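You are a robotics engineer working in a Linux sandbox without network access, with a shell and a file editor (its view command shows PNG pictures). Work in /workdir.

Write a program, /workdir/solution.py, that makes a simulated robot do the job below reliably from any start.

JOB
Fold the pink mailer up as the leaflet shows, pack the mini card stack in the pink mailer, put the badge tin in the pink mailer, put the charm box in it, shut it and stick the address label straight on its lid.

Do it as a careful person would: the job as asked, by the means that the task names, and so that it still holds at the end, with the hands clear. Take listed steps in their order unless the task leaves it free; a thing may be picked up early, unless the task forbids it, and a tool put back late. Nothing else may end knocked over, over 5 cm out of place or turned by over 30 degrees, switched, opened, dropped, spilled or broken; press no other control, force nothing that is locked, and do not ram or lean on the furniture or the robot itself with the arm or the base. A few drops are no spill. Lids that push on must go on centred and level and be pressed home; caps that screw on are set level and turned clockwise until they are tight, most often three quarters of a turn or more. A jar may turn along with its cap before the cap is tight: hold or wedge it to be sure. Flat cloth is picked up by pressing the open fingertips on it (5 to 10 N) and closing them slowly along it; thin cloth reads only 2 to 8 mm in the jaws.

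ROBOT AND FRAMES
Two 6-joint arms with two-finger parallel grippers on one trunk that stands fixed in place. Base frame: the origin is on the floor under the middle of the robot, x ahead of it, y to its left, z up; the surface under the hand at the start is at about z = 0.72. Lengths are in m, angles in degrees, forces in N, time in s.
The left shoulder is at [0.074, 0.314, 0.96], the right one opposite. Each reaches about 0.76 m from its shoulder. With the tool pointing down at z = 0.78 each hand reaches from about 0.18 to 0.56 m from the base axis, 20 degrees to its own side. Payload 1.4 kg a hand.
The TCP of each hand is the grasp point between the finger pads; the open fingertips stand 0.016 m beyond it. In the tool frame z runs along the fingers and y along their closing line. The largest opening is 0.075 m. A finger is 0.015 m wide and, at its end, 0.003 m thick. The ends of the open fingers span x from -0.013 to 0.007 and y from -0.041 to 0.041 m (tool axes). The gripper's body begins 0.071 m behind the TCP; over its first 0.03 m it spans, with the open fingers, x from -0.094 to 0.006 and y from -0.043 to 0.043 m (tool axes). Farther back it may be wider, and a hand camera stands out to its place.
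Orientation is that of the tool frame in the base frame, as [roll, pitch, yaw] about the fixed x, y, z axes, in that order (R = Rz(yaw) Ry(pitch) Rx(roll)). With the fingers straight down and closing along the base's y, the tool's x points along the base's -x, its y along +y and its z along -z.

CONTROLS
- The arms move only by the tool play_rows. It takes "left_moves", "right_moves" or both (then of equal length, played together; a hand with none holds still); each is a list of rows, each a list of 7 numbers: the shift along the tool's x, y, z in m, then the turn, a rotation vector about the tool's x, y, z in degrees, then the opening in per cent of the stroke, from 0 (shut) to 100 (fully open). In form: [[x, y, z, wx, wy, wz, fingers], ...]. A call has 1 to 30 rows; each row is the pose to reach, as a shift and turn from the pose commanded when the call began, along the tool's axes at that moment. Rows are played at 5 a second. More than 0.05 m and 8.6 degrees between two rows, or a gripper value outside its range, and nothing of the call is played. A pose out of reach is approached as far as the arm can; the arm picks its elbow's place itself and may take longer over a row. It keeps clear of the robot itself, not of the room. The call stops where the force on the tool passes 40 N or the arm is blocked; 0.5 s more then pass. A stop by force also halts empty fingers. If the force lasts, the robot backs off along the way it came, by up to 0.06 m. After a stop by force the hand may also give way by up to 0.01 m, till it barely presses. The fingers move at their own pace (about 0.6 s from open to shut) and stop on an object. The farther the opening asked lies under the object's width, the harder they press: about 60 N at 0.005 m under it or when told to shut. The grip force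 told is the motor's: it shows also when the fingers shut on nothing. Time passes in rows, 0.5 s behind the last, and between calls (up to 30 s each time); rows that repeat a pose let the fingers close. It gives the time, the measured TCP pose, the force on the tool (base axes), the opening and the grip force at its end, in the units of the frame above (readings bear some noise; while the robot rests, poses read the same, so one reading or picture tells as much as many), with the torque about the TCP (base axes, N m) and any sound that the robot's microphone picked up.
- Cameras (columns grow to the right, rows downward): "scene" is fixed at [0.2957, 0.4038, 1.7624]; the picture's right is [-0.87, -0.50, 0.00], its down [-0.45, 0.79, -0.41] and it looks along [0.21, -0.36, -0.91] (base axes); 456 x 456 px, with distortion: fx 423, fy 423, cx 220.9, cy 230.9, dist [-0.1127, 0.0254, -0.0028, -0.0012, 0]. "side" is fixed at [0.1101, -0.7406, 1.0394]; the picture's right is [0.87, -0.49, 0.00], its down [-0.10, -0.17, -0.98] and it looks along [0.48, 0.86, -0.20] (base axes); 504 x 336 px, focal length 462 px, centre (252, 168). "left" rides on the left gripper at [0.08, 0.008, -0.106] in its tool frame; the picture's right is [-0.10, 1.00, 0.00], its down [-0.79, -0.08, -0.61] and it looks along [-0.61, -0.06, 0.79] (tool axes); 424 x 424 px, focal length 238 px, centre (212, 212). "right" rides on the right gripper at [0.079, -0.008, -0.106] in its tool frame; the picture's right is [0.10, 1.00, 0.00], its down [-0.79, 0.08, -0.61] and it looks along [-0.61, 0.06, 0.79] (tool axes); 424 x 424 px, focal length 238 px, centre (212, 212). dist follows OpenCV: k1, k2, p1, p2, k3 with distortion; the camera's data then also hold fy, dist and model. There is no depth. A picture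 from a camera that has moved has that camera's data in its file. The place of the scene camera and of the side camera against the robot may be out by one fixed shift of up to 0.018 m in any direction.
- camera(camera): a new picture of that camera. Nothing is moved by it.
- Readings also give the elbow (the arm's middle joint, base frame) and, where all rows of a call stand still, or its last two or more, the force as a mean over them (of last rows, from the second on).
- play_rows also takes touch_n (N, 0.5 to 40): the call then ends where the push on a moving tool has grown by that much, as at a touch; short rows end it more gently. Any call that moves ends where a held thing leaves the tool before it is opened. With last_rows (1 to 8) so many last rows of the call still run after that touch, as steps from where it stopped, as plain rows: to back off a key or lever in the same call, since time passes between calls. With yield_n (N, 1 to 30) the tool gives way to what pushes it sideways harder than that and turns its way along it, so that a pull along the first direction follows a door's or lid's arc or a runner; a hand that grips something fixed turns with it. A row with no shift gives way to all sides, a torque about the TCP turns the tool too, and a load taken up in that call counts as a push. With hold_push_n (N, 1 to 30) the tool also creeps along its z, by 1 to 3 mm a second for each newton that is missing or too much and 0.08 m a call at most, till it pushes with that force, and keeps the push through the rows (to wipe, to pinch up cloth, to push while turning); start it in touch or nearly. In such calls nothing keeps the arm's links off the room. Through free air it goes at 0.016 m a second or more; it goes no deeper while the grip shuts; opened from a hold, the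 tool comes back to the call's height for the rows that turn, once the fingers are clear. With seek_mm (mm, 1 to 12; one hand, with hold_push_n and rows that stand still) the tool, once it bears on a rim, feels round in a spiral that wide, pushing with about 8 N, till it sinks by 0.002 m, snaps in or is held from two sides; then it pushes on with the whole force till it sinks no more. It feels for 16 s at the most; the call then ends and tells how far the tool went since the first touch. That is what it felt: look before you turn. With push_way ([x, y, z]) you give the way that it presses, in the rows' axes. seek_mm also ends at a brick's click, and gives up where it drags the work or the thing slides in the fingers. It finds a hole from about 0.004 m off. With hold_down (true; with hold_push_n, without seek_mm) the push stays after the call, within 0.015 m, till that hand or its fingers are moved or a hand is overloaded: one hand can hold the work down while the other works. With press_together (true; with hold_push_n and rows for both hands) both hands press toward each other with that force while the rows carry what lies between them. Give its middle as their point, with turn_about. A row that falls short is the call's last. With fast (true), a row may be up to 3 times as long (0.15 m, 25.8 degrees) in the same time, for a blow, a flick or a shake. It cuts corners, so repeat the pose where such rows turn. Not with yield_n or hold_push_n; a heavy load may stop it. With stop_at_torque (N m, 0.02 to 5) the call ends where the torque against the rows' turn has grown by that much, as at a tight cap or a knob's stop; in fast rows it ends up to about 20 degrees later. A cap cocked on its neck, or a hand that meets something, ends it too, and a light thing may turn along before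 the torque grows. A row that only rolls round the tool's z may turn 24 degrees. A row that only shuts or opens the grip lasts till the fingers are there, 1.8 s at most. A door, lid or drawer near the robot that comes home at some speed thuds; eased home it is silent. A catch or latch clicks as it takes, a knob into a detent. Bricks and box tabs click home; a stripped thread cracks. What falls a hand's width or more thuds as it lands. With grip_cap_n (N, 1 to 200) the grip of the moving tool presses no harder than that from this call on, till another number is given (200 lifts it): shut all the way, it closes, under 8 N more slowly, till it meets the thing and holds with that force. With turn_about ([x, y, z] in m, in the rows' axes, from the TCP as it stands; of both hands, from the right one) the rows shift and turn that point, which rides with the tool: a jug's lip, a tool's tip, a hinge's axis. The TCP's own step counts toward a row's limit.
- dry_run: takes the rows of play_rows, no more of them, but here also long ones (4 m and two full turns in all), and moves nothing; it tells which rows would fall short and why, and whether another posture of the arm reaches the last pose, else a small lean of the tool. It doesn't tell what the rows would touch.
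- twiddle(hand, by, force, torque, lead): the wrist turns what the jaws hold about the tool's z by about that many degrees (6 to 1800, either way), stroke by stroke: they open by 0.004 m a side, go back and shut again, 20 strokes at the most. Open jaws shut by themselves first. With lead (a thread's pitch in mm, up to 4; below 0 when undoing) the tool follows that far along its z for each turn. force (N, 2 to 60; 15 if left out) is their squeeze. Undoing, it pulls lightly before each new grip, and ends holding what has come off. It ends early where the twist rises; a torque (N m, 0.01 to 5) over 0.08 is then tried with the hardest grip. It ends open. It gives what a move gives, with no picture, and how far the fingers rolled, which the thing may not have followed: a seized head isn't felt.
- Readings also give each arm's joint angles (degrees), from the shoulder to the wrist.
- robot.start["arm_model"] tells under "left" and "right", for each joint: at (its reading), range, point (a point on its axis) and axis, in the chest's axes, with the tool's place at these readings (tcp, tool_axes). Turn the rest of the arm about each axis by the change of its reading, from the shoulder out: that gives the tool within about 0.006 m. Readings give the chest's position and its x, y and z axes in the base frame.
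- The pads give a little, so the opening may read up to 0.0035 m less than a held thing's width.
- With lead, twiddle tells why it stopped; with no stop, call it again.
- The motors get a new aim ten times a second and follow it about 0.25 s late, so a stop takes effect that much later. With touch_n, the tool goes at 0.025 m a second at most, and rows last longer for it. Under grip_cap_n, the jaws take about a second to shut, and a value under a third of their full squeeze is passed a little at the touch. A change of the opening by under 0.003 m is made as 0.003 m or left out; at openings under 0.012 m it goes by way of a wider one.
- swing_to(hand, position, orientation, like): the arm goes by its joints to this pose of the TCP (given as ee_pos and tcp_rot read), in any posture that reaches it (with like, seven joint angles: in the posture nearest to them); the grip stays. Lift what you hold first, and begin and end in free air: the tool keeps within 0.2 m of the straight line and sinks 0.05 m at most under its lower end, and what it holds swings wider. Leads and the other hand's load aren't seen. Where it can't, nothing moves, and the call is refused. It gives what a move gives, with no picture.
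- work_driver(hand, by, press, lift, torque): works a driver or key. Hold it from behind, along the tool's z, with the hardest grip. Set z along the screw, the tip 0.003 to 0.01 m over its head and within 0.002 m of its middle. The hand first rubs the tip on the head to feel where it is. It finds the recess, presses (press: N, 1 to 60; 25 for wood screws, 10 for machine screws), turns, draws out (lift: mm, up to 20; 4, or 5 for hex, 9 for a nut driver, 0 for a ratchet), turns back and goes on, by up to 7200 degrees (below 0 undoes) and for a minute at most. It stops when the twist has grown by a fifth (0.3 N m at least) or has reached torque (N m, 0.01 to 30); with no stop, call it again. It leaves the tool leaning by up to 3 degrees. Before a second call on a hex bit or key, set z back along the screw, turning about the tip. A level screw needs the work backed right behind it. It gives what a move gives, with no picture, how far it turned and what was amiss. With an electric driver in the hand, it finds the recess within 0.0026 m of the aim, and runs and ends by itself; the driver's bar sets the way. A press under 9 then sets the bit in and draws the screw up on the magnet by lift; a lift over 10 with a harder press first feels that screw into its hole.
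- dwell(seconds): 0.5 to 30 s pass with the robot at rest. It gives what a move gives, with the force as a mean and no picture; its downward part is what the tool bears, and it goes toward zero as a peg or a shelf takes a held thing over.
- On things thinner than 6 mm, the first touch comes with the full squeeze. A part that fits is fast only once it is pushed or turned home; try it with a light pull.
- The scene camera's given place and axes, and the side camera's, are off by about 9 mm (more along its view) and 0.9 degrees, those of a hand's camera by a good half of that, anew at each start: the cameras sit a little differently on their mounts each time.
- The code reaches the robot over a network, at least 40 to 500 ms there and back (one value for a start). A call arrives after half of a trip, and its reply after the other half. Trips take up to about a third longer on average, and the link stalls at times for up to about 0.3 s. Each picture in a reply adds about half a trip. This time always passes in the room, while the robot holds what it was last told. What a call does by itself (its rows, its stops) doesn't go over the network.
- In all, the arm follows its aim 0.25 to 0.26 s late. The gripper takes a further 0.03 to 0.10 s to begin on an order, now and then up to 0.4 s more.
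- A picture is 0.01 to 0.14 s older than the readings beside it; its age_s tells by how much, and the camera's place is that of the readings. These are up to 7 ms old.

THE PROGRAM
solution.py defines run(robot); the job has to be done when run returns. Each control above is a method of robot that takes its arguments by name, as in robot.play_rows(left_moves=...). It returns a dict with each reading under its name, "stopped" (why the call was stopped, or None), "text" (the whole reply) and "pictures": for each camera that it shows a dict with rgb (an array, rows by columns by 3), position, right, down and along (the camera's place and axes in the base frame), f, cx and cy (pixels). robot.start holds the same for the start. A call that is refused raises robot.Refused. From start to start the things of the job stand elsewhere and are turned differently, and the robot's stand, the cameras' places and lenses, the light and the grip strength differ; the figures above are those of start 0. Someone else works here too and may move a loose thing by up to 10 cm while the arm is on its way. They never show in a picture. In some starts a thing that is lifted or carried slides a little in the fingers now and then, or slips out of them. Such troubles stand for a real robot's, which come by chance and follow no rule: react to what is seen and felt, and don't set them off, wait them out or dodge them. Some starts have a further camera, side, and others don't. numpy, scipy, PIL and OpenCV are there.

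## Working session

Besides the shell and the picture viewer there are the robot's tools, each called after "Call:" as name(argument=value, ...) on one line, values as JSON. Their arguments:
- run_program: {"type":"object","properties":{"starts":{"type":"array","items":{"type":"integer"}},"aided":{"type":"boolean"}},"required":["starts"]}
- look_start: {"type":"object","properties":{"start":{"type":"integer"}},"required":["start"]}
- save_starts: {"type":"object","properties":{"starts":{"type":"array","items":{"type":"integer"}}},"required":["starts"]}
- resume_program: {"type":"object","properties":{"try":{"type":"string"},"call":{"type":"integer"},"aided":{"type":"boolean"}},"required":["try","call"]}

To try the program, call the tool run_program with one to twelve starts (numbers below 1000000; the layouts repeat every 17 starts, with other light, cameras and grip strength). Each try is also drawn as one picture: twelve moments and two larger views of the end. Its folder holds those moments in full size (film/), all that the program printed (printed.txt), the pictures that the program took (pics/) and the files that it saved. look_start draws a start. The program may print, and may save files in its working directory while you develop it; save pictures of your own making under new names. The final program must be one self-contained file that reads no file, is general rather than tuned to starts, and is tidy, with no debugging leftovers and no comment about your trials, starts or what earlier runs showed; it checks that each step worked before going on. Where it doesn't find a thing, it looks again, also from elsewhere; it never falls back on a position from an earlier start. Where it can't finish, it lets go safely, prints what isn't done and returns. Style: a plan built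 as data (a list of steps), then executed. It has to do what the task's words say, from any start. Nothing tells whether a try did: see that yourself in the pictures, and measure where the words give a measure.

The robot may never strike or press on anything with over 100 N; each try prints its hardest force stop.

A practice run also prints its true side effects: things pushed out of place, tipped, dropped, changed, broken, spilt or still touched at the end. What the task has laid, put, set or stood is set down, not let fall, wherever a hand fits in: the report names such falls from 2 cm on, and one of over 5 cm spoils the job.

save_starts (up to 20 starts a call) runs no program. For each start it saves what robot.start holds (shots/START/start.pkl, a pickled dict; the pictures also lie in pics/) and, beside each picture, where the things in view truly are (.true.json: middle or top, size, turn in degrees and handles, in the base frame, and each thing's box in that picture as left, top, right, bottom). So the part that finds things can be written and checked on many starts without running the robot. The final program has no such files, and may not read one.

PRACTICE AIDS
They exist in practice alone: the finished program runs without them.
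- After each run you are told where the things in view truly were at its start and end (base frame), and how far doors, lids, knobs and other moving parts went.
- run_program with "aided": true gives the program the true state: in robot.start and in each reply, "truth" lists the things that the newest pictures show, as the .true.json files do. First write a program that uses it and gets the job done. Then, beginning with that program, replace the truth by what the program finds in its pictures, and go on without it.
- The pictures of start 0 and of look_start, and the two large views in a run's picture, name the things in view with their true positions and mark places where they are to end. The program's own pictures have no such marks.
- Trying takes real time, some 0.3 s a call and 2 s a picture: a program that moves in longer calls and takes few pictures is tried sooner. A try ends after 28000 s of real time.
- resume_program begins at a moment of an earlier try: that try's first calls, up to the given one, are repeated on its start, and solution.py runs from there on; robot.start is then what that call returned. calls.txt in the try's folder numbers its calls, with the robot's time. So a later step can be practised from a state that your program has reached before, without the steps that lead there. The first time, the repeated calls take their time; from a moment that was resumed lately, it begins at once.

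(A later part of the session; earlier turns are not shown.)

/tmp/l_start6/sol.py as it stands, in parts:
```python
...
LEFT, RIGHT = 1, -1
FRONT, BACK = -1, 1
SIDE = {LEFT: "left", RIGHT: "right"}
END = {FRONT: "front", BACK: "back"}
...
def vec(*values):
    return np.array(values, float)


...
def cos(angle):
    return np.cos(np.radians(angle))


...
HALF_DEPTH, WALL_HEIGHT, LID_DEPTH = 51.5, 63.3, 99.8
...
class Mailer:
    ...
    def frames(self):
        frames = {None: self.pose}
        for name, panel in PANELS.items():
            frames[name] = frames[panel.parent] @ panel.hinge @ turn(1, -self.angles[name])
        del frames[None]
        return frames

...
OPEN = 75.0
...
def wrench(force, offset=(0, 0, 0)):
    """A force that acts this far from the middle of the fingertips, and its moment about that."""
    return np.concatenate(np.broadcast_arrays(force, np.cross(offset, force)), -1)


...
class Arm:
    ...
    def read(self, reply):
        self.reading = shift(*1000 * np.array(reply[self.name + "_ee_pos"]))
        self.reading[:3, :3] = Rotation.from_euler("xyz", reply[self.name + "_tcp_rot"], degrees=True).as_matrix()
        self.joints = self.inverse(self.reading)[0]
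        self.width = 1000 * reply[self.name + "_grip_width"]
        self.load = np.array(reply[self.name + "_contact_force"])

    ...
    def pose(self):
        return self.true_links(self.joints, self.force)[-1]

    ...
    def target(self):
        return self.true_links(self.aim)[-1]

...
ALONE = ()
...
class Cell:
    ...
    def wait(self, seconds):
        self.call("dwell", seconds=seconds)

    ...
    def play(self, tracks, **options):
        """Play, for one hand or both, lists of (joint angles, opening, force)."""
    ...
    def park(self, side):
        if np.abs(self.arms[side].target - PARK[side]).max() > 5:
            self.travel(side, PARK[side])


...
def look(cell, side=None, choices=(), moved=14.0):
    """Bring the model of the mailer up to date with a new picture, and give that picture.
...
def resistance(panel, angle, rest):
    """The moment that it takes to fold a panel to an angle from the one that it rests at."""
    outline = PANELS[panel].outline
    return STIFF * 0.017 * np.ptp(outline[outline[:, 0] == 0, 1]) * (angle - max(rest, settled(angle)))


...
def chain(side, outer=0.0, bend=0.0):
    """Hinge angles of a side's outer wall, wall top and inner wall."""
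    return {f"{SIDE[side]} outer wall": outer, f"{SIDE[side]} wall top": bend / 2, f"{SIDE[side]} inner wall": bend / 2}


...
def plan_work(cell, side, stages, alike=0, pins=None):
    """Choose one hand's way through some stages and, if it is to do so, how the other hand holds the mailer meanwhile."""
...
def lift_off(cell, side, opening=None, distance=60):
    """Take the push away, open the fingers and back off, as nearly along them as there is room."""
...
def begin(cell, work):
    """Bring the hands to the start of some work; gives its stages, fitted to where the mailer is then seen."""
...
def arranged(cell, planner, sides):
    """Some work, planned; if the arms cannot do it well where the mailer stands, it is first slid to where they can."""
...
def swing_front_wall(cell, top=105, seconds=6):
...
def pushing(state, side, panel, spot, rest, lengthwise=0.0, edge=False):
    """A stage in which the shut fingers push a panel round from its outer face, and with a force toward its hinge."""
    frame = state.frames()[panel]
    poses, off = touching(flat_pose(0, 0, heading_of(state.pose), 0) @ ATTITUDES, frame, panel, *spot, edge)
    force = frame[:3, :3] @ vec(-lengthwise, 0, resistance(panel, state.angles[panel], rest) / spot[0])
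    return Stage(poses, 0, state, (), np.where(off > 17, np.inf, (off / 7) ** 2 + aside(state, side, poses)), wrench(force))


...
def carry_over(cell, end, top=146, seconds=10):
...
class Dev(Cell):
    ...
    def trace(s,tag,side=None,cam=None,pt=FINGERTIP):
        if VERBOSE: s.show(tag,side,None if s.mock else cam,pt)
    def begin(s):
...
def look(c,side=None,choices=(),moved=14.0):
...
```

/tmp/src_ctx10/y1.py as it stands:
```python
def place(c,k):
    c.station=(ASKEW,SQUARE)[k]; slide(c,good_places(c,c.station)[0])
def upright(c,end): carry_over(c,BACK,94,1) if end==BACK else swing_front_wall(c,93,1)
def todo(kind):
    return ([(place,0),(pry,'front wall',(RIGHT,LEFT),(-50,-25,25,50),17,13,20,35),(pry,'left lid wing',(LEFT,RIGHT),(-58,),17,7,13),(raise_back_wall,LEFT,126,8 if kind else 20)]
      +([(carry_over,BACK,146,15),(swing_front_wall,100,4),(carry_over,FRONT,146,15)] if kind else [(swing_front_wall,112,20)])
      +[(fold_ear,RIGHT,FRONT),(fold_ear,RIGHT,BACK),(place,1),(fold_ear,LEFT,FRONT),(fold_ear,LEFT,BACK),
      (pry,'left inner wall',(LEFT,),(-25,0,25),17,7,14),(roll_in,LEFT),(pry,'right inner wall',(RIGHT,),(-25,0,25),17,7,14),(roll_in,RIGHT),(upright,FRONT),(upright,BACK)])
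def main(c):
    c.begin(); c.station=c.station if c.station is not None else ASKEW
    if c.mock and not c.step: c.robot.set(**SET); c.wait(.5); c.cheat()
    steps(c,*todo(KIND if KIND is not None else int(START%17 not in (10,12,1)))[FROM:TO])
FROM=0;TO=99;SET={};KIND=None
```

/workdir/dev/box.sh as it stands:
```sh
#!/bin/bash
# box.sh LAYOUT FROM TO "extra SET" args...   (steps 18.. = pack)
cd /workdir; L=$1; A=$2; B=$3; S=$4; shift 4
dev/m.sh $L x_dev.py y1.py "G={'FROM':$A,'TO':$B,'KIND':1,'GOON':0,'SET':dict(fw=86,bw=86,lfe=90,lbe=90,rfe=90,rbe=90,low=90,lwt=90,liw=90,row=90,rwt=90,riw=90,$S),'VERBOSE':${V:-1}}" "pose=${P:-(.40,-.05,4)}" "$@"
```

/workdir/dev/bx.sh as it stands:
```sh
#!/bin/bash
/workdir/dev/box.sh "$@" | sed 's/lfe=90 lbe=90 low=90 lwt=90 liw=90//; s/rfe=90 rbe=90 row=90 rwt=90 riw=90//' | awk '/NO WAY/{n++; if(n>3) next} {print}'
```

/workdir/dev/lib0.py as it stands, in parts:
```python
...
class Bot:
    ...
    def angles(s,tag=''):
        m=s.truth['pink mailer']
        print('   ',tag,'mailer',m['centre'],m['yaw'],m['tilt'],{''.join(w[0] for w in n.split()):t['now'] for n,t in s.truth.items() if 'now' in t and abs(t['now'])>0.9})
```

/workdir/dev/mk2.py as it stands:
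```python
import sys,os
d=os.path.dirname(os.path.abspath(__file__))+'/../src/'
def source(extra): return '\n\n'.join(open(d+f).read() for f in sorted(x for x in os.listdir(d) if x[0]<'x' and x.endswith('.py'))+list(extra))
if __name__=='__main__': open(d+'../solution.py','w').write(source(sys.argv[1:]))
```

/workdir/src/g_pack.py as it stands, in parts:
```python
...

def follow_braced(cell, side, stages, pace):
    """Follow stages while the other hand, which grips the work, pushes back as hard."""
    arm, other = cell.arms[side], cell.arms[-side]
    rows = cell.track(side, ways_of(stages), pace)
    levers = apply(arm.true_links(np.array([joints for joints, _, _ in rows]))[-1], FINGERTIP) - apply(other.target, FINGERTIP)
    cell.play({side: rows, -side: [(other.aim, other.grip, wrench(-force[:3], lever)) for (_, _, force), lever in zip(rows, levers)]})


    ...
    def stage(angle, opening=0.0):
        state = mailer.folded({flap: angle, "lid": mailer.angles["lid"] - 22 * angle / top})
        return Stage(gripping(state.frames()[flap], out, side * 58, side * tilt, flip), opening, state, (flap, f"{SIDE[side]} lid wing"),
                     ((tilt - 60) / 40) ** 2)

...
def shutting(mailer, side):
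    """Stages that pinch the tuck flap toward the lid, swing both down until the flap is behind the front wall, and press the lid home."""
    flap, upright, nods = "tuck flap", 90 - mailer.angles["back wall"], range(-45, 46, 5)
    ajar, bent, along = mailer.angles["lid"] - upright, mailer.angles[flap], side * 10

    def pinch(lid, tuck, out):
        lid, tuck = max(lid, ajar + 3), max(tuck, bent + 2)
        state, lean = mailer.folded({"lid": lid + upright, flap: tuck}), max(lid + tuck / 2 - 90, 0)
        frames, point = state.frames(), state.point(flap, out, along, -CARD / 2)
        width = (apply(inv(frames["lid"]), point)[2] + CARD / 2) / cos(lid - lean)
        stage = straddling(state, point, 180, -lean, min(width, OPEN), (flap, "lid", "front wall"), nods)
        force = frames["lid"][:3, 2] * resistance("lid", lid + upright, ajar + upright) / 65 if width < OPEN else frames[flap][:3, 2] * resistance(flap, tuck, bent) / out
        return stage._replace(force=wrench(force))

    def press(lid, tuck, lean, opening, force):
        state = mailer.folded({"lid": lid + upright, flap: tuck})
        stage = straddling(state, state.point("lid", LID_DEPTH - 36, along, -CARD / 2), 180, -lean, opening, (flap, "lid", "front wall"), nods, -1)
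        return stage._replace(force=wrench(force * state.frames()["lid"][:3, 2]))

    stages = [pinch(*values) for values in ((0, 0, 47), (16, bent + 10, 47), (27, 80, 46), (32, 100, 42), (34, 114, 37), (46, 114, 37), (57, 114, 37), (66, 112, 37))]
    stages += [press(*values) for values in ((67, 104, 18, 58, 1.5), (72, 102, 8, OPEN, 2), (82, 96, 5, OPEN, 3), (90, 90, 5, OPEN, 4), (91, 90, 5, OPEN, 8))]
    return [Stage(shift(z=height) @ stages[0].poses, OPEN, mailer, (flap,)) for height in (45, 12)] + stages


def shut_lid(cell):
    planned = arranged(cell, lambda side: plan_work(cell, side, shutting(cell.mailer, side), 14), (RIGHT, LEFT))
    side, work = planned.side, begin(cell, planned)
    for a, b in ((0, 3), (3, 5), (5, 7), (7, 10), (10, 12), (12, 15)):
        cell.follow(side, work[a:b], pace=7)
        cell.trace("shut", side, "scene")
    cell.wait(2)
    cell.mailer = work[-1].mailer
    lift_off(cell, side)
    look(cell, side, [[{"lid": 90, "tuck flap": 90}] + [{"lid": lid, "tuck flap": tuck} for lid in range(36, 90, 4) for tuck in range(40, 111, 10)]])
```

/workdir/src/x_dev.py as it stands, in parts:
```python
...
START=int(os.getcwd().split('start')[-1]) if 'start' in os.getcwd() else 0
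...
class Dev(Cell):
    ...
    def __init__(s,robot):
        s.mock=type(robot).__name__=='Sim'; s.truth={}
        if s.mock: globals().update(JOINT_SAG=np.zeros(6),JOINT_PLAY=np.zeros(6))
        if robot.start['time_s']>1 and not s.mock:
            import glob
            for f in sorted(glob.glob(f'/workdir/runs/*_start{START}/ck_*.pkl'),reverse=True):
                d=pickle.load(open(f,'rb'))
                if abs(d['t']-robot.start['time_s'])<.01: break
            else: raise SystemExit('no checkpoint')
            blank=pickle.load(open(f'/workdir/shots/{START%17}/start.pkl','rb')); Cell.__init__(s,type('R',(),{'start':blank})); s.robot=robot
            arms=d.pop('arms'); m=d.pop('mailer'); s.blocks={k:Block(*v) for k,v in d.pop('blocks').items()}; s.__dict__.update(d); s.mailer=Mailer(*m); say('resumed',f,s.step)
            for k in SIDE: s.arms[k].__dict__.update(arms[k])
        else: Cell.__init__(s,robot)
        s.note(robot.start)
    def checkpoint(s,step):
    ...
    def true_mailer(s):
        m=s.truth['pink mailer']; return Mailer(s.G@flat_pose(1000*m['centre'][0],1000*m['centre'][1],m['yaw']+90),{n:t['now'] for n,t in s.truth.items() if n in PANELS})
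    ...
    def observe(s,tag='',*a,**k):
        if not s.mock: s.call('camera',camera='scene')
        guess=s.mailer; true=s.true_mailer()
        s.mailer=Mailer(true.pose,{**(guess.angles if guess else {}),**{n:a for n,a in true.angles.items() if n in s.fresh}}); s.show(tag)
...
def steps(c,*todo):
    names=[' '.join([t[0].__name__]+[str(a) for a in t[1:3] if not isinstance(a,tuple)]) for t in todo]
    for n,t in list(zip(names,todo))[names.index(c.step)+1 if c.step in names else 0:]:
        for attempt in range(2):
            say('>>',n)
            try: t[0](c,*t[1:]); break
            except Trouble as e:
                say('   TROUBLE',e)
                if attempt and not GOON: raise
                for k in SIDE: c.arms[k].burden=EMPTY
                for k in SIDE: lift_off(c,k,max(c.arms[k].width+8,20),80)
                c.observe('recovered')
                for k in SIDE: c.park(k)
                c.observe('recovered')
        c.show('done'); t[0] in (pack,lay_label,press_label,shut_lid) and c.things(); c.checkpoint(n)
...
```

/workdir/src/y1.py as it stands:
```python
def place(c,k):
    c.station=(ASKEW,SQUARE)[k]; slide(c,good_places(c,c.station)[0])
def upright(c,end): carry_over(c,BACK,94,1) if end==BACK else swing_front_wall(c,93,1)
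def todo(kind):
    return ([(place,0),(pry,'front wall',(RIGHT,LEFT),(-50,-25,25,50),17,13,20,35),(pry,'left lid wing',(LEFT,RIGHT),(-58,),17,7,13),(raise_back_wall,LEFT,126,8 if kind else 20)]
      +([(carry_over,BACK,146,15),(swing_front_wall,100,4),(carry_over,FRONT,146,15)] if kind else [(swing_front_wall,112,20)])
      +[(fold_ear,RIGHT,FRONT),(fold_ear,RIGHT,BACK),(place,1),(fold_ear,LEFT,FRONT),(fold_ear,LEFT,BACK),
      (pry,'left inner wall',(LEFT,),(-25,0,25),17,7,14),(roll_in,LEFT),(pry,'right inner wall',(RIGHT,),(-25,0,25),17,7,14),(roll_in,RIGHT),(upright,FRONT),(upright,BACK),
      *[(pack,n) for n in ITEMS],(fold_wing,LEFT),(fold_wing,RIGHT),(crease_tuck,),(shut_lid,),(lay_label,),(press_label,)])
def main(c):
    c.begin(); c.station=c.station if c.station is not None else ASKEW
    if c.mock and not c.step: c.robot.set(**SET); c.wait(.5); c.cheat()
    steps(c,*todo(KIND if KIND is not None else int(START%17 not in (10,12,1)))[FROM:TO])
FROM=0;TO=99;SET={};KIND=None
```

View /workdir/v/a.png

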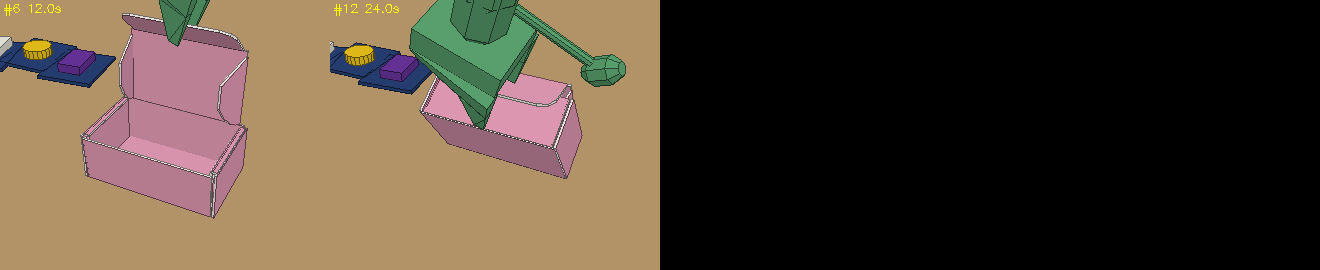

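```bash
cd /workdir && cat dev/loc2.py && sed -n 1,110p dev/sim.py | cut -c1-260
```

```text
"""python3 dev/loc2.py START file... [k=v]: run src on the mock; film -> v/a.png"""
import sys,os; sys.path.insert(0,os.path.dirname(__file__))
from sim import *
from mk2 import source
def program(start,*files):
    os.makedirs('/tmp/l_start%s'%start,exist_ok=True); os.chdir('/tmp/l_start%s'%start)
    G={'__name__':'sol'}; open('sol.py','w').write(source(files)); exec(compile(source(files),'/tmp/l_start%s/sol.py'%start,'exec'),G); G['say']=print; return G
def report(s): print('near',s.near,'hits',sorted(set((a[0]+a.split('_',1)[1],b) for a,b in s.hits if not(a.split('_')[1][0]=='f' and a[-1]=='0' and b.replace('_',' ') in list(PAN)+['table']))))
if __name__=='__main__':
    kw={a.split('=')[0]:eval(a.split('=',1)[1]) for a in sys.argv if '=' in a}; film=kw.pop('film',1); eye=kw.pop('eye',None); win=kw.pop('win',None); over=kw.pop('G',{}); log=kw.pop('log',None)
    s=Sim(int(sys.argv[1])%17,**kw); G=program(sys.argv[1],*[a for a in sys.argv[2:] if '=' not in a]); G.update(over); s.filming=film; s.log=log
    if eye: s.eye=eye
    try: G['run'](s)
    finally:
        report(s)
        if s.film: s.sheet(HERE+'/../v/a.png',s.film[int(win[0]/film):int(win[1]/film)] if win else None)
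"""Local stand-in for the robot: my own rough model, for trying paths before the real simulator."""
import numpy as np, mujoco as mj, pickle, json, glob, cv2, sys, os, copy
from scipy.spatial.transform import Rotation as Rot
from scipy.spatial import ConvexHull
HERE=os.path.dirname(os.path.abspath(__file__))
exec(open(HERE+'/lib0.py').read().split('class Bot')[0]); exec(open(HERE+'/kin.py').read())
KP=np.array([80,80,80,20,20,20.]); KV=np.array([5,5,5,1.5,1.5,1.5]); DEAD=np.array([.27,.68,.42,.4,.5,.4])
STIFF=float(os.environ.get('STIFF',1)); SOLREF=float(os.environ.get('SOLREF',.005)); HEAVY=float(os.environ.get('HEAVY',8)); T=0.0029; H=('left','right'); DT=0.002
f=lambda v:' '.join('%.6g'%x for x in np.ravel(v))
def quat(R): return f(np.roll(Rot.from_matrix(R).as_quat(),1))
def truth_of(s):
    D={}
    for p in glob.glob(f'{HERE}/../shots/{s}/pics/*.true.json'):
        d=json.load(open(p))
        for t in (d if isinstance(d,list) else d.get('things',d)): D[t['name']]=t
    return D
def rect(a0,a1,w): return [(a0,-w),(a1,-w),(a1,w),(a0,w)]
# name: parent, hinge place in parent (u,v), turn of u axis, outline (u out from hinge, v along it) in mm, hinge length
def panels():
    P={'base':(None,(0,0),0,rect(-51.5,51.5,88.2),0)}
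    P['front wall']=('base',(-51.5,0),180,rect(0,62.5,84.9),170)
    P['back wall']=('base',(51.5,0),0,rect(0,63.3,84.9),170)
    P['lid']=('back wall',(63.3,0),0,rect(0,99.8,77.3),154)
    P['tuck flap']=('lid',(99.8,0),0,[(0,-72.5),(38.5,-72.5),(50.5,-67.5),(55.5,-55.5),(55.5,55.5),(50.5,67.5),(38.5,72.5),(0,72.5)],148)
    for n,s in(('left',1),('right',-1)):
        ear=[(0,3.3),(43,3.3),(47,7),(47,44.8),(21.2,59.7),(0,59.7)]
        P[n+' front ear']=('front wall',(0,-s*84.9),-s*90,[(u,s*v) for u,v in ear],58)
        P[n+' back ear']=('back wall',(0,s*84.9),s*90,[(u,-s*v) for u,v in ear],58)
        P[n+' outer wall']=('base',(0,s*88.25),s*90,rect(0,63,53),103)
        P[n+' wall top']=(n+' outer wall',(63,0),0,rect(0,7,49),100)
        P[n+' inner wall']=(n+' wall top',(7,0),0,[(0,-49),(60.4,-46),(60.4,46),(0,49)],96)
        P[n+' lid wing']=('lid',(0,s*77.3),s*90,[(u,-s*v) for u,v in[(0,.8),(12,5.4),(24,11.2),(38,23.6),(53.4,43.6),(53.4,73.3),(0,92.5)]],93)
    return P
PAN=panels()
def finger(sg):
    a=[(x,sg*y,0.016-h) for h,x,y in[(0,-.005,0),(0,.007,0),(0,-.005,.003),(0,.007,.003),(.041,-.031,0),(.041,-.031,.006),(.041,.007,0),(.041,.007,.0145)]]
    b=[(x,sg*y,0.016-h) for h,x,y in[(.041,-.031,0),(.041,-.031,.006),(.041,.007,0),(.041,.007,.0145),(.06,-.084,0),(.06,-.084,.005),(.07,-.094,0),(.07,-.094,.006),(.07,.007,0),(.07,.007,.022)]]
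    return a,b
def hands_model(ch,h):
    """Capsules (link index, a, b, radius) in the model's reference posture."""
    p=ch.pt; t=lambda *v: ch.tcp+ch.R0@A(*v); up=np.cross(ch.ax[2],p[3]-p[2]); up/=np.linalg.norm(up); up*=np.sign(up[2]); cy=.008 if h=='left' else -.008
    return [(1,p[1],p[2],.036),(2,p[2]+0.03*up,p[3],.033),(3,p[3]-.012*ch.ax[3],p[3]+.012*ch.ax[3],.033),(3,p[4]-.012*ch.ax[4],p[4]+.01*ch.ax[4],.031),(4,t(-.044,0,-.2),t(-.044,0,-.15),.03),(5,t(-.044,0,-.15),t(-.044,0,-.105),.03),(5,t(-.02,cy,-.125),t(.07,cy,
sh=lambda n:n[0]+n.split('_',1)[1] if '_f1' in n or '_f-' in n or '_cap' in n or 'rail' in n else ''.join(w[0] for w in n.split('_')) if '_' in n else n
class Refused(Exception): pass
class Sim:
    Refused=Refused
    def __init__(s,layout=6,pose=None,err=0,seed=0,mu_table=0.6,mu_card=0.4,mu_finger=1.0,items=True):
        s.layout=layout; s.S0=S=pickle.load(open(f'{HERE}/../shots/{layout}/start.pkl','rb')); s.T0=TR=truth_of(layout); s.rng=np.random.default_rng(seed)
        s.ch={h:Chain(S['arm_model'][h],np.array(S['chest position'])) for h in H}
        m=TR['pink mailer']; x,y,az=pose or (m['centre'][0],m['centre'][1],m['yaw']+90)
        meshes=[]; s.col={}
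        def mesh(n,v): meshes.append(f'<mesh name="{n}" vertex="{f(v)}"/>'); return n
        def body(n):
            par,(u,v),tn,poly,L=PAN[n]; k=n.replace(' ','_')
            g=mesh(k,[(a/1e3,b/1e3,z) for a,b in poly for z in(-T/2,T/2)])
            kids=''.join(body(c) for c in PAN if PAN[c][0]==n)
            geo=f'<geom name="{k}" class="card" type="mesh" mesh="{g}"/>'
            if len(poly)==4 and 'inner' not in n: geo=f'<geom name="{k}" class="card" type="box" pos="{(poly[0][0]+poly[1][0])/2e3} 0 0" size="{(poly[1][0]-poly[0][0])/2e3} {poly[2][1]/1e3} {T/2}"/>'
            if par is None: return f'<body name="{k}" pos="{x} {y} {0.72+T/2}" euler="0 0 {az}" gravcomp="{1-1/HEAVY}"><freejoint name="box"/>{geo}{kids}</body>'
            K=0.0017*57.3*L/100
            return f'<body name="{k}" pos="{u/1e3} {v/1e3} 0" euler="0 0 {tn}" gravcomp="{1-1/HEAVY}"><joint name="{k}" axis="0 -1 0" range="-30 174" stiffness="{K}" damping="{K*0.04}" frictionloss="{K/57.3}" armature="1e-5" solreffriction="0.004 1" solimpfric
        arms=''; act=''; eq=''
        for h in H:
            ch=s.ch[h]; caps=hands_model(ch,h); o=''; prev=np.zeros(3)
            for i in range(6):
                o+=f'<body name="{h}{i}" pos="{f(ch.pt[i]-prev)}" gravcomp="1"><inertial pos="{f((ch.pt[min(i+1,5)]-ch.pt[i])/2)}" mass="{[.2,1.3,.9,.45,.35,.4][i]}" diaginertia=".002 .002 .002"/><joint name="{h}{i}" axis="{f(ch.ax[i])}" armature="{.032 if i<3
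                for j,(k,a,b,r) in enumerate(caps):
                    if k==i: o+=f'<geom name="{h}_cap{j}" class="arm" type="capsule" fromto="{f(a-ch.pt[i])} {f(b-ch.pt[i])}" size="{r}"/>'
                prev=ch.pt[i]; act+=f'<position joint="{h}{i}" kp="{KP[i]}" kv="{KV[i]}"/>'
            o+=f'<body name="{h}_tool" pos="{f(ch.tcp-prev)}" quat="{quat(ch.R0)}" gravcomp="1"><inertial pos="-.04 0 -.08" mass=".1" diaginertia="1e-4 1e-4 1e-4"/><geom name="{h}_rail" class="arm" type="mesh" mesh="{mesh(h+"rail",[(a,b,c) for a in(-.094,.006)
            for sg in(1,-1):
                o+=f'<body name="{h}_f{sg}" gravcomp="1"><inertial pos="0 0 -.03" mass=".07" diaginertia="5e-5 5e-5 5e-5"/><joint name="{h}_f{sg}" type="slide" axis="0 {sg} 0" range="0 .0375" armature=".5"/>'+''.join(f'<geom name="{h}_f{sg}_{j}" class="arm" ty
            arms+=o+'</body>'*7
            eq+=f'<joint joint1="{h}_f1" joint2="{h}_f-1" solref=".004 1" solimp=".99 .999 .001"/>'
        for h in H: act+=f'<position name="{h}g" joint="{h}_f1" kp="48000" kv="400" forcerange="-120 120"/>'
        room='<geom name="table" class="room" type="box" pos=".65 0 .7" size=".6 .9 .02" rgba=".72 .6 .42 1"/><geom name="beam" class="room" type="box" pos=".055 0 .85" size=".11 .4 .025" rgba=".2 .2 .2 1"/>'
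        if 'address label' in TR:
            l=TR['address label']; room+=f'<body pos="{f(l["centre"][:2])} .757" euler="0 0 {l["yaw"]+90}"><geom name="feeder" class="room" type="box" pos=".044 0 0" size=".06 .059 .037" rgba=".2 .22 .25 1"/><geom name="label" contype="0" conaffinity="0" class
        s.items=[]
        for n,c in(('mini card stack','.9 .9 .85'),('badge tin','.9 .75 .1'),('charm box','.4 .2 .6')):
            if items and n in TR:
                t=TR[n]; z=np.array(t['size'])/2; s.items.append(n)
                g=f'type="cylinder" size="{z[0]} {z[2]}"' if 'tin' in n else f'type="box" size="{f(z)}"'
                room+=f'<geom class="room" type="box" pos="{f(t["centre"][:2])} .723" euler="0 0 {t["yaw"]}" size=".055 .05 .003" rgba=".15 .25 .45 1"/><body name="{n}" pos="{f(t["centre"])}" euler="0 0 {t["yaw"]}"><freejoint/><geom name="{n}" {g} mass=".04" c
        ex=''.join(f'<exclude body1="{a}" body2="{b}"/>' for a,b in[('back_wall','left_lid_wing'),('back_wall','right_lid_wing'),('left_outer_wall','left_inner_wall'),('right_outer_wall','right_inner_wall')])
        xml=f'''<mujoco><option timestep="{DT}" integrator="implicitfast" cone="elliptic" impratio="20"><flag multiccd="enable"/></option>
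        <default><geom solref="{SOLREF} 1" solimp=".99 .999 .0003" condim="3"/>
        <default class="card"><geom density="{110*HEAVY}" contype="2" conaffinity="7" friction="{mu_card}" rgba=".88 .6 .7 1"/></default>
        <default class="room"><geom contype="1" conaffinity="6" friction="{mu_table}"/></default>
        <default class="arm"><geom contype="4" conaffinity="3" friction="{mu_finger} .005" condim="4" mass="0" rgba=".15 .15 .16 1"/></default></default>
        <worldbody>{room}{body('base')}{arms}</worldbody><asset>{''.join(meshes)}</asset><contact>{ex}</contact><equality>{eq}</equality><actuator>{act}</actuator></mujoco>'''
        s.m=M=mj.MjModel.from_xml_string(xml); s.d=D=mj.MjData(M)
        for n in PAN: M.body_invweight0[M.body(n.replace(' ','_')).id]*=STIFF
        s.hn=[n for n in PAN if n!='base']; s.hq=np.array([M.joint(n.replace(' ','_')).qposadr[0] for n in s.hn]); s.rest=np.zeros(len(s.hn))
        s.qa={h:np.array([M.joint(f'{h}{i}').qposadr[0] for i in range(6)]) for h in H}
        s.off={h:s.rng.normal(size=6)*err*A(.3,.4,.6,1.2,1.2,1.5) for h in H}
        s.aim={h:s.ch[h].at.copy() for h in H}; s.flt={h:s.aim[h].copy() for h in H}; s.cmd={h:s.ch[h].fk(s.aim[h]) for h in H}; s.g={h:100. for h in H}; s.gf=dict(s.g); s.cap={h:60 for h in H}
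        for h in H:
            D.qpos[s.qa[h]]=np.radians(s.off[h])
            for sg in(1,-1): D.joint(f'{h}_f{sg}').qpos=.0375
        s.latched=set(); s.hits={}; s.n=0; s.film=[]; s.filming=0; s.near={}; s.verbose=True; s.polys=None
        s.cams={c:{k:v for k,v in S['pictures'][c].items() if k!='rgb'} for c in('scene','side') if c in S['pictures']}
        s.step(0.1); s.start=s.reply(); s.start['arm_model']=S['arm_model']; s.start['pictures']={h:s.cam(h,False) for h in H}; s.render=True
    # state
    def snap(s): return pickle.dumps(({k:getattr(s,k) for k in('rest','aim','flt','cmd','g','gf','cap','latched','n')},s.d.qpos.copy(),s.d.qvel.copy(),s.d.time))
    def load(s,b):
        k,q,v,t=pickle.loads(b); s.__dict__.update(k); s.d.qpos[:]=q; s.d.qvel[:]=v; s.d.time=t; s.m.qpos_spring[s.hq]=np.radians(s.rest); mj.mj_forward(s.m,s.d); s.step(.02); s.start=s.reply(); s.start['arm_model']=s.S0['arm_model']
    def set(s,**a):
        for n,v in a.items():
            i=[''.join(w[0] for w in x.split()) for x in s.hn].index(n); s.rest[i]=v; s.d.qpos[s.hq[i]]=np.radians(v)
```

```bash
cd /workdir && python3 - <<'E'
s=open('src/g_pack.py').read()
old=s[s.index("def shut_lid(cell):"):]
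new='''def backing(mailer, side):
    """A stage in which the shut fingers stand behind the middle of the back wall."""
    return pushing(mailer, side, "back wall", (46, side * 8), mailer.angles["back wall"])._replace(other=ALONE)


def shut_lid(cell):
    planned = arranged(cell, lambda side: plan_work(cell, side, shutting(cell.mailer, side), 14, backing(cell.mailer, -side)), (RIGHT, LEFT))
    side, work = planned.side, begin(cell, planned)
    for a, b in ((0, 3), (3, 5), (5, 7), (7, 10), (10, 12), (12, 15)):
        follow_braced(cell, side, work[a:b], 7, vec(1, 1, 0))
        cell.trace("shut", side, "scene")
        cell.trace("back", -side)
    cell.wait(2)
    cell.mailer = work[-1].mailer
    lift_off(cell, -side)
    lift_off(cell, side)
    look(cell, side, [[{"lid": 90, "tuck flap": 90}] + [{"lid": lid, "tuck flap": tuck} for lid in range(36, 90, 4) for tuck in range(40, 111, 10)]])
'''
s=s.replace(old,new)
s=s.replace('''def follow_braced(cell, side, stages, pace):
    """Follow stages while the other hand, which grips the work, pushes back as hard."""''','''def follow_braced(cell, side, stages, pace, backed=None):
    """Follow stages while the other hand, which grips the work or stands behind it, pushes back as hard."""''')
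s=s.replace('''    cell.play({side: rows, -side: [(other.aim, other.grip, wrench(-force[:3], lever)) for (_, _, force), lever in zip(rows, levers)]})''','''    back = cell.mailer.pose[:3, 0]
    cell.play({side: rows, -side: [(other.aim, other.grip, wrench(-force[:3], lever) if backed is None else wrench(-back * max(force[:3] @ back, 0)))
                                   for (_, _, force), lever in zip(rows, levers)]})''')
old=s[s.index("        force = frames[\"lid\"][:3, 2] * resistance("):s.index("        return stage._replace(force=wrench(force))")]
new='''        on_flap = resistance(flap, tuck, bent) / out
        on_lid = max(resistance("lid", lid + upright, ajar + upright) - on_flap * (out + LID_DEPTH * cos(tuck)), 0) / 70
        force = frames[flap][:3, 2] * on_flap + frames["lid"][:3, 2] * on_lid
'''
s=s.replace(old,new)
open('src/g_pack.py','w').write(s)
E
W=300 dev/bx.sh 6 24 25 "llw=103,rlw=103,tf=53" film=1.2 "win=(17,31)" mu_table=.5 mu_finger=.5 | tail -40
```

```text
   SOUND #3 a click
>> shut_lid
   thread right 0.2s room 9 effort 0 {} 90/90/20 91/77/21
   thread left 0.4s room 6 effort 19 {'mailer': (-8, 5)} -20/-105/70
   thread right 0.2s room 9 effort 0 {} 90/90/20 91/77/21
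   thread left 0.4s room 6 effort 19 {'mailer': (-8, 5)} -20/-105/70
#7 t17 shut tip[ 37.2  -9.8 194. ] err[-0.6  0.2 -0.3] F[8.8 2.6 3.3] w39.1 lag [5. 1.] | [399.9 -50. ] 4.0 fw=86 bw=87 tf=53  llw=103  rlw=103
#7 t17 back tip[62.1  7.6 47. ] err[ 0.1 -0.3  0.2] F[-6.9  2.9  2.6] w0.0 lag [5. 0.] | [399.9 -50. ] 4.0 fw=86 bw=87 tf=53  llw=103  rlw=103
#8 t20 shut tip[ -2.4  -8.9 158.1] err[ 5.3  1.1 14.8] F[5.3 0.1 9. ] w52.7 lag [16.  2.] | [400.  -50.  724.2] 4.0 3.0 fw=86 bw=84 l=31 tf=48  llw=103  rlw=103
#8 t20 back tip[66.7  7.2 46.5] err[ 4.6 -0.8 -0.4] F[-5.7  2.1  2. ] w-0.0 lag [8. 2.] | [400.  -50.  724.2] 4.0 3.0 fw=86 bw=84 l=31 tf=48  llw=103  rlw=103
#9 t21 shut tip[ 29.2  -7.3 157.1] err[28.6  2.7 38.2] F[-6.6 -3.6 15.8] w52.3 lag [52.  7.] | [400.5 -48.4 735.3] 4.0 15.7 fw=86 bw=84 l=32 tf=66  llw=103  rlw=103
#9 t21 back tip[78.3  8.8 43.5] err[16.2  0.8 -3.4] F[2.2 0.2 0.3] w-0.1 lag [27.  6.] | [400.5 -48.4 735.3] 4.0 15.7 fw=86 bw=84 l=32 tf=66  llw=103  rlw=103
#10 t24 shut tip[ -0.6  -4.  103.9] err[19.7  6.  22.5] F[-2.7 -0.9 10.3] w45.1 lag [27.  4.] | [382.7 -40.2 739.6] 2.6 20.7 fw=86 bw=84 l=63 tf=50 lfe=90 lbe=89 low=90 lwt=89 liw=90 llw=103 rfe=90 rbe=90 row=90 rwt=89 riw=90 rlw=103
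#10 t24 back tip[64.7  7.  43.3] err[ 2.6 -1.  -3.6] F[2.9 1.7 1. ] w-0.0 lag [17.  3.] | [382.7 -40.2 739.6] 2.6 20.7 fw=86 bw=84 l=63 tf=50 lfe=90 lbe=89 low=90 lwt=89 liw=90 llw=103 rfe=90 rbe=90 row=90 rwt=89 riw=90 rlw=103
#11 t25 shut tip[-25.   -6.2  94.8] err[16.7  3.8 12.6] F[-4.5 -3.2  5.1] w75.2 lag [32.  6.] | [380.2 -40.6] 3.0 fw=86 bw=91 l=29 tf=63 lfe=90 lbe=89 low=90 lwt=89 liw=90 llw=103 rfe=90 rbe=90 row=90 rwt=89 riw=90 rlw=103
#11 t25 back tip[59.5  4.3 44.1] err[-2.5 -3.7 -2.8] F[-1.6  0.4  0.4] w0.0 lag [3. 0.] | [380.2 -40.6] 3.0 fw=86 bw=91 l=29 tf=63 lfe=90 lbe=89 low=90 lwt=89 liw=90 llw=103 rfe=90 rbe=90 row=90 rwt=89 riw=90 rlw=103
#12 t27 shut tip[-11.8  -4.6  88. ] err[33.6  5.4 24.5] F[ 0.3 -2.4 18.3] w75.5 lag [72. 12.] | [379.9 -40.6 722.5] 3.1 1.1 fw=86 bw=84 l=35 tf=74 lfe=90 lbe=90 low=90 lwt=89 liw=90 llw=103 rfe=90 rbe=90 row=90 rwt=89 riw=90 rlw=103
#12 t27 back tip[59.5  4.3 44.1] err[-2.5 -3.7 -2.8] F[-1.4  0.5  0.7] w0.0 lag [3. 0.] | [379.9 -40.6 722.5] 3.1 1.1 fw=86 bw=84 l=35 tf=74 lfe=90 lbe=90 low=90 lwt=89 liw=90 llw=103 rfe=90 rbe=90 row=90 rwt=89 riw=90 rlw=103
#15 t33 done | [357.  -55.2] 4.3 fw=86 bw=87 l=29 tf=54  llw=103  rlw=103
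   things mcs[212. 451.  14.] 16/0 bt[250. 366.  14.] 2/0 cb[240. 272.  14.] 7/0 al[  76. -336.   75.] -70/0
near {'d': 0.054, 'who': ('left_f-1_0', 'right_f-1_0'), 'call': 14} hits [('rf1_1', 'tuck_flap'), ('rrail', 'tuck_flap')]
```

View /workdir/v/a.png

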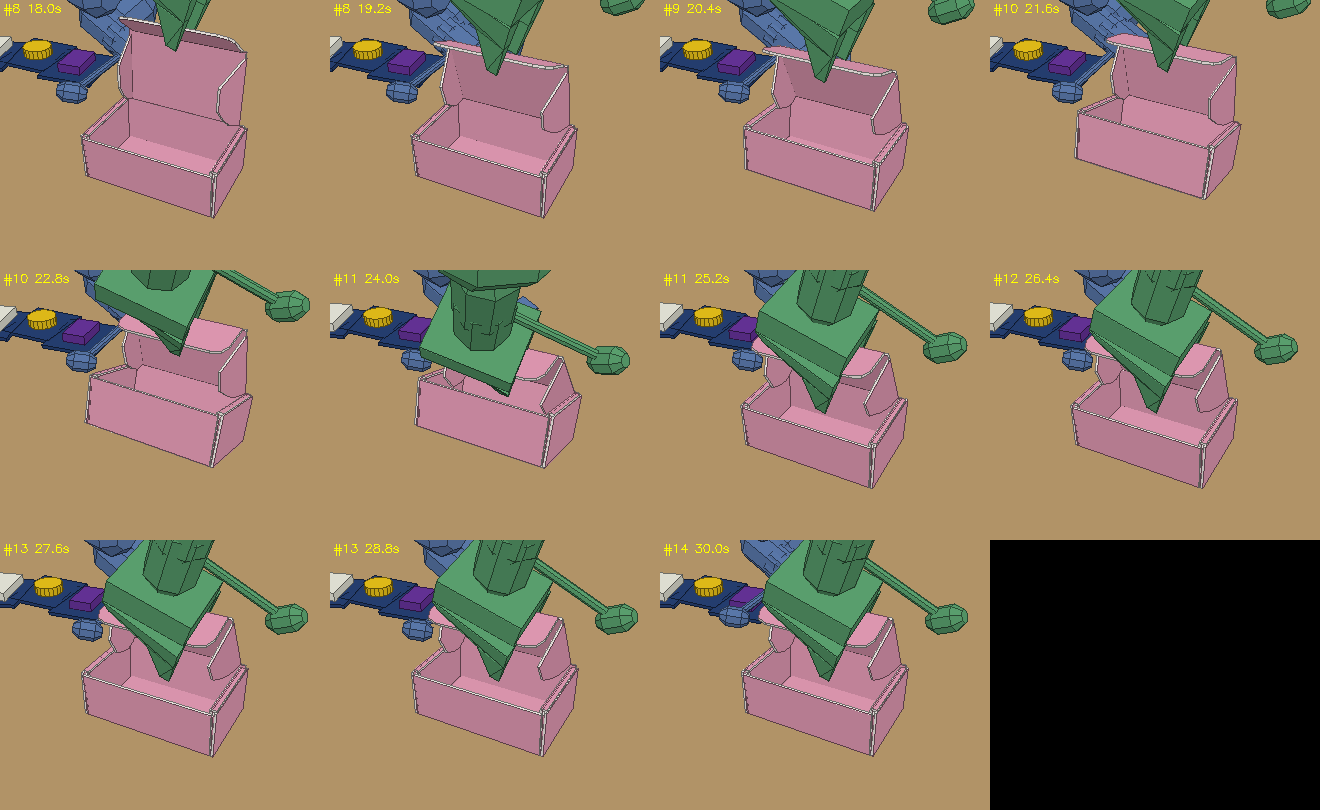

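```bash
cd /workdir && python3 - <<'E'
s=open('src/g_pack.py').read()
s=s.replace("((0, 0, 47), (16, bent + 10, 47), (27, 80, 46), (32, 100, 42), (34, 114, 37), (46, 114, 37), (57, 114, 37), (66, 112, 37))",
"((0, 0, 36), (14, bent + 8, 36), (30, 76, 36), (42, 96, 36), (46, 114, 36), (52, 116, 36), (58, 116, 36), (66, 112, 34))")
open('src/g_pack.py','w').write(s)
s=open('src/x_dev.py').read()
s=s.replace("for k in SIDE: lift_off(c,k,max(c.arms[k].width+8,20),80)","for k in SIDE:\n                    with suppress(Trouble): c.arms[k].target[2,3]<930 and lift_off(c,k,min(max(c.arms[k].width+8,20),OPEN),80)")
s=s.replace("                for k in SIDE: c.park(k)\n                c.observe('recovered')","                for k in SIDE:\n                    with suppress(Trouble): c.park(k)\n                c.observe('recovered')")
open('src/x_dev.py','w').write(s)
s=open('src/y1.py').read()
s=s.replace("def upright(c,end): carry_over(c,BACK,94,1) if end==BACK else swing_front_wall(c,93,1)","""def upright(c,end):
    A=c.true_mailer().angles
    if min(A[n] for s in SIDE for n in chain(s) if 'outer' in n)<80: raise SystemExit
    if end==FRONT and START%17 in (4,14): swing_front_wall(c,68,1); c.observe('probe')
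    if c.mailer.angles[END[end]+' wall']<80: carry_over(c,BACK,94,1) if end==BACK else swing_front_wall(c,93,1)""")
open('src/y1.py','w').write(s)
E
W=300 dev/bx.sh 6 24 25 "llw=103,rlw=103,tf=53" film=1.2 "win=(17,31)" mu_table=.5 mu_finger=.5 | grep -v thread; W=300 dev/bx.sh 6 25 27 "llw=90,rlw=90,tf=90,l=90" film=4 mu_table=.5 mu_finger=.8 | tail -40
```

```text
   SOUND #3 a click
>> shut_lid
#7 t17 shut tip[ 41.4  -9.8 187.7] err[-0.9  0.2 -0.3] F[8.8 2.6 3.2] w30.1 lag [5. 1.] | [399.2 -50.3] 4.2 fw=86 bw=86 l=-2.3 tf=53  llw=103  rlw=103
#7 t17 back tip[62.2  7.5 47. ] err[ 0.2 -0.5  0.2] F[-6.9  2.8  2.5] w0.0 lag [5. 0.] | [399.2 -50.3] 4.2 fw=86 bw=86 l=-2.3 tf=53  llw=103  rlw=103
#8 t20 shut tip[ -2.2  -8.9 161.8] err[ 6.   1.1 17.5] F[ 4.4 -0.1 10.1] w41.9 lag [19.  2.] | [399.9 -50.2 728.6] 4.2 8.0 fw=86 bw=84 l=36 tf=46 lfe=90 lbe=89 low=90 lwt=89 liw=90 llw=103 rfe=90 rbe=89 row=90 rwt=89 riw=90 rlw=103
#8 t20 back tip[70.4  7.4 45.7] err[ 8.4 -0.6 -1.2] F[-4.6  1.2  1.5] w-0.0 lag [11.  3.] | [399.9 -50.2 728.6] 4.2 8.0 fw=86 bw=84 l=36 tf=46 lfe=90 lbe=89 low=90 lwt=89 liw=90 llw=103 rfe=90 rbe=89 row=90 rwt=89 riw=90 rlw=103
#9 t22 shut tip[  7.8  -7.  118.2] err[17.4  3.  11.2] F[5.5 1.9 2.6] w41.8 lag [13.  2.] | [374.9 -60.3 769.9] 14.1 70.3 fw=91 bw=85 l=82 tf=68  llw=103  rlw=103
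#9 t22 back tip[56.9  3.9 38.8] err[-5.1 -4.1 -8.1] F[ 5.7 -0.2 -1.1] w-0.0 lag [7. 2.] | [374.9 -60.3 769.9] 14.1 70.3 fw=91 bw=85 l=82 tf=68  llw=103  rlw=103
#10 t24 shut tip[ 16.6  -5.6 126.1] err[38.3  4.4 42.6] F[ 1.2 -2.1 12.3] w40.2 lag [49.  8.] | [381.6 -58.5 771.9] 14.1 78.3 fw=91 bw=91 l=77 tf=54  llw=103  rlw=103
#10 t24 back tip[59.9  5.7 38. ] err[-2.2 -2.3 -8.9] F[ 5.5  0.2 -1.1] w-0.1 lag [12.  3.] | [381.6 -58.5 771.9] 14.1 78.3 fw=91 bw=91 l=77 tf=54  llw=103  rlw=103
#11 t26 shut tip[-23.4  -7.8  97.3] err[18.3  2.2 15.1] F[-4.5 -3.8  6.6] w75.1 lag [35.  7.] | [370.2 -59.9 768.7] 14.0 66.6 fw=91 bw=83 l=77 tf=116 lfe=90 lbe=90 low=90 lwt=85 liw=90 llw=103 rfe=90 rbe=90 row=90 rwt=85 riw=90 rlw=103
#11 t26 back tip[61.5  6.4 39.8] err[-0.6 -1.6 -7.1] F[ 0.9 -0.3 -1.7] w0.0 lag [2. 0.] | [370.2 -59.9 768.7] 14.0 66.6 fw=91 bw=83 l=77 tf=116 lfe=90 lbe=90 low=90 lwt=85 liw=90 llw=103 rfe=90 rbe=90 row=90 rwt=85 riw=90 rlw=103
#12 t28 shut tip[-3.5 -3.2 91.5] err[41.9  6.8 28.1] F[ 2.9 -2.1 17.7] w75.2 lag [80. 14.] | [377.9 -57.7 771.5] 14.0 76.2 fw=91 bw=83 l=75 tf=116 lfe=90 lbe=90 low=90 lwt=84 liw=90 llw=103 rfe=90 rbe=90 row=90 rwt=85 riw=90 rlw=103
#12 t28 back tip[63.7  7.7 38.8] err[ 1.6 -0.3 -8.1] F[ 0.9  0.  -1.4] w-0.0 lag [4. 1.] | [377.9 -57.7 771.5] 14.0 76.2 fw=91 bw=83 l=75 tf=116 lfe=90 lbe=90 low=90 lwt=84 liw=90 llw=103 rfe=90 rbe=90 row=90 rwt=85 riw=90 rlw=103
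#15 t33 done | [359.2 -62.4 764.4] 14.3 56.9 fw=83 bw=82 l=72 tf=87 lfe=90 lbe=89 low=89 lwt=82 liw=90 llw=103 rfe=89 rbe=89 row=89 rwt=82 riw=90 rlw=103
   things mcs[287. 414.  14.] 6/0 bt[310. 325.  14.] -8/0 cb[283. 234.  14.] -3/0 al[  16. -337.   75.] -80/0
near {'d': 0.057, 'who': ('left_f-1_0', 'right_f-1_0'), 'call': 14} hits []
   SOUND #3 a click
>> lay_label
   thread left 0.3s room 17 effort 5 {} 60/-120/24
   thread right 0.2s room 15 effort 0 {} 56/-124/12
   found #6 address label 1 [0. 0. 0.]
   thread left 0.3s room 17 effort 5 {} 60/-120/24
#11 t21 peeled tip[  -2.9 -351.9  144.8] err[ 0.2  0.  -0.2] F[ 1.9  2.4 -4.2] w0.0 lag [7. 1.] | [400.  -50. ] 4.0 fw=86 bw=88 l=92 tf=90  llw=90  rlw=90
#16 t38 laid tip[-25.4 -19.2  71.3] err[-0.1 -0.2  0.1] F[-0.1 -1.4  7.4] w-0.0 lag [2. 0.] | [400.  -50. ] 4.0 fw=86 bw=88 l=92 tf=90  llw=90  rlw=90
#17 t40 pinned tip[ 24.6 -18.5  67.2] err[-2.1  0.5 -1.4] F[ 2.8 -0.6  5.6] w-0.0 lag [25.  3.] | [400.  -49.9] 4.0 fw=86 bw=89 l=95 tf=90  llw=90  rlw=90
#19 t44 let go tip[-45.8 -19.  112.3] err[-0.1 -0.  -0.1] F[ 4.9  1.  -8.2] w8.0 lag [2. 0.] | [400.  -49.9] 4.0 fw=86 bw=89 l=95 tf=90  llw=90  rlw=90
#20 t46 done | [400.  -49.9] 4.0 fw=86 bw=89 l=93 tf=90  llw=90  rlw=90
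   things mcs[167. 449.  14.] 16/0 bt[205. 365.  14.] 2/0 cb[195. 271.  14.] 7/0 al[  34. -338.   75.] -70/0
>> press_label
   thread left 1.0s room 13 effort 0 {} 20/-60/12
#27 t76 done | [400.  -48.8] 3.9 fw=86 bw=89 l=93 tf=90  llw=90  rlw=90
   things mcs[166. 449.  14.] 16/0 bt[204. 365.  14.] 2/0 cb[195. 270.  14.] 7/0 al[  35. -339.   75.] -70/0
near {'d': 0.011, 'who': ('right_cap4', 'beam'), 'call': 19} hits []
```

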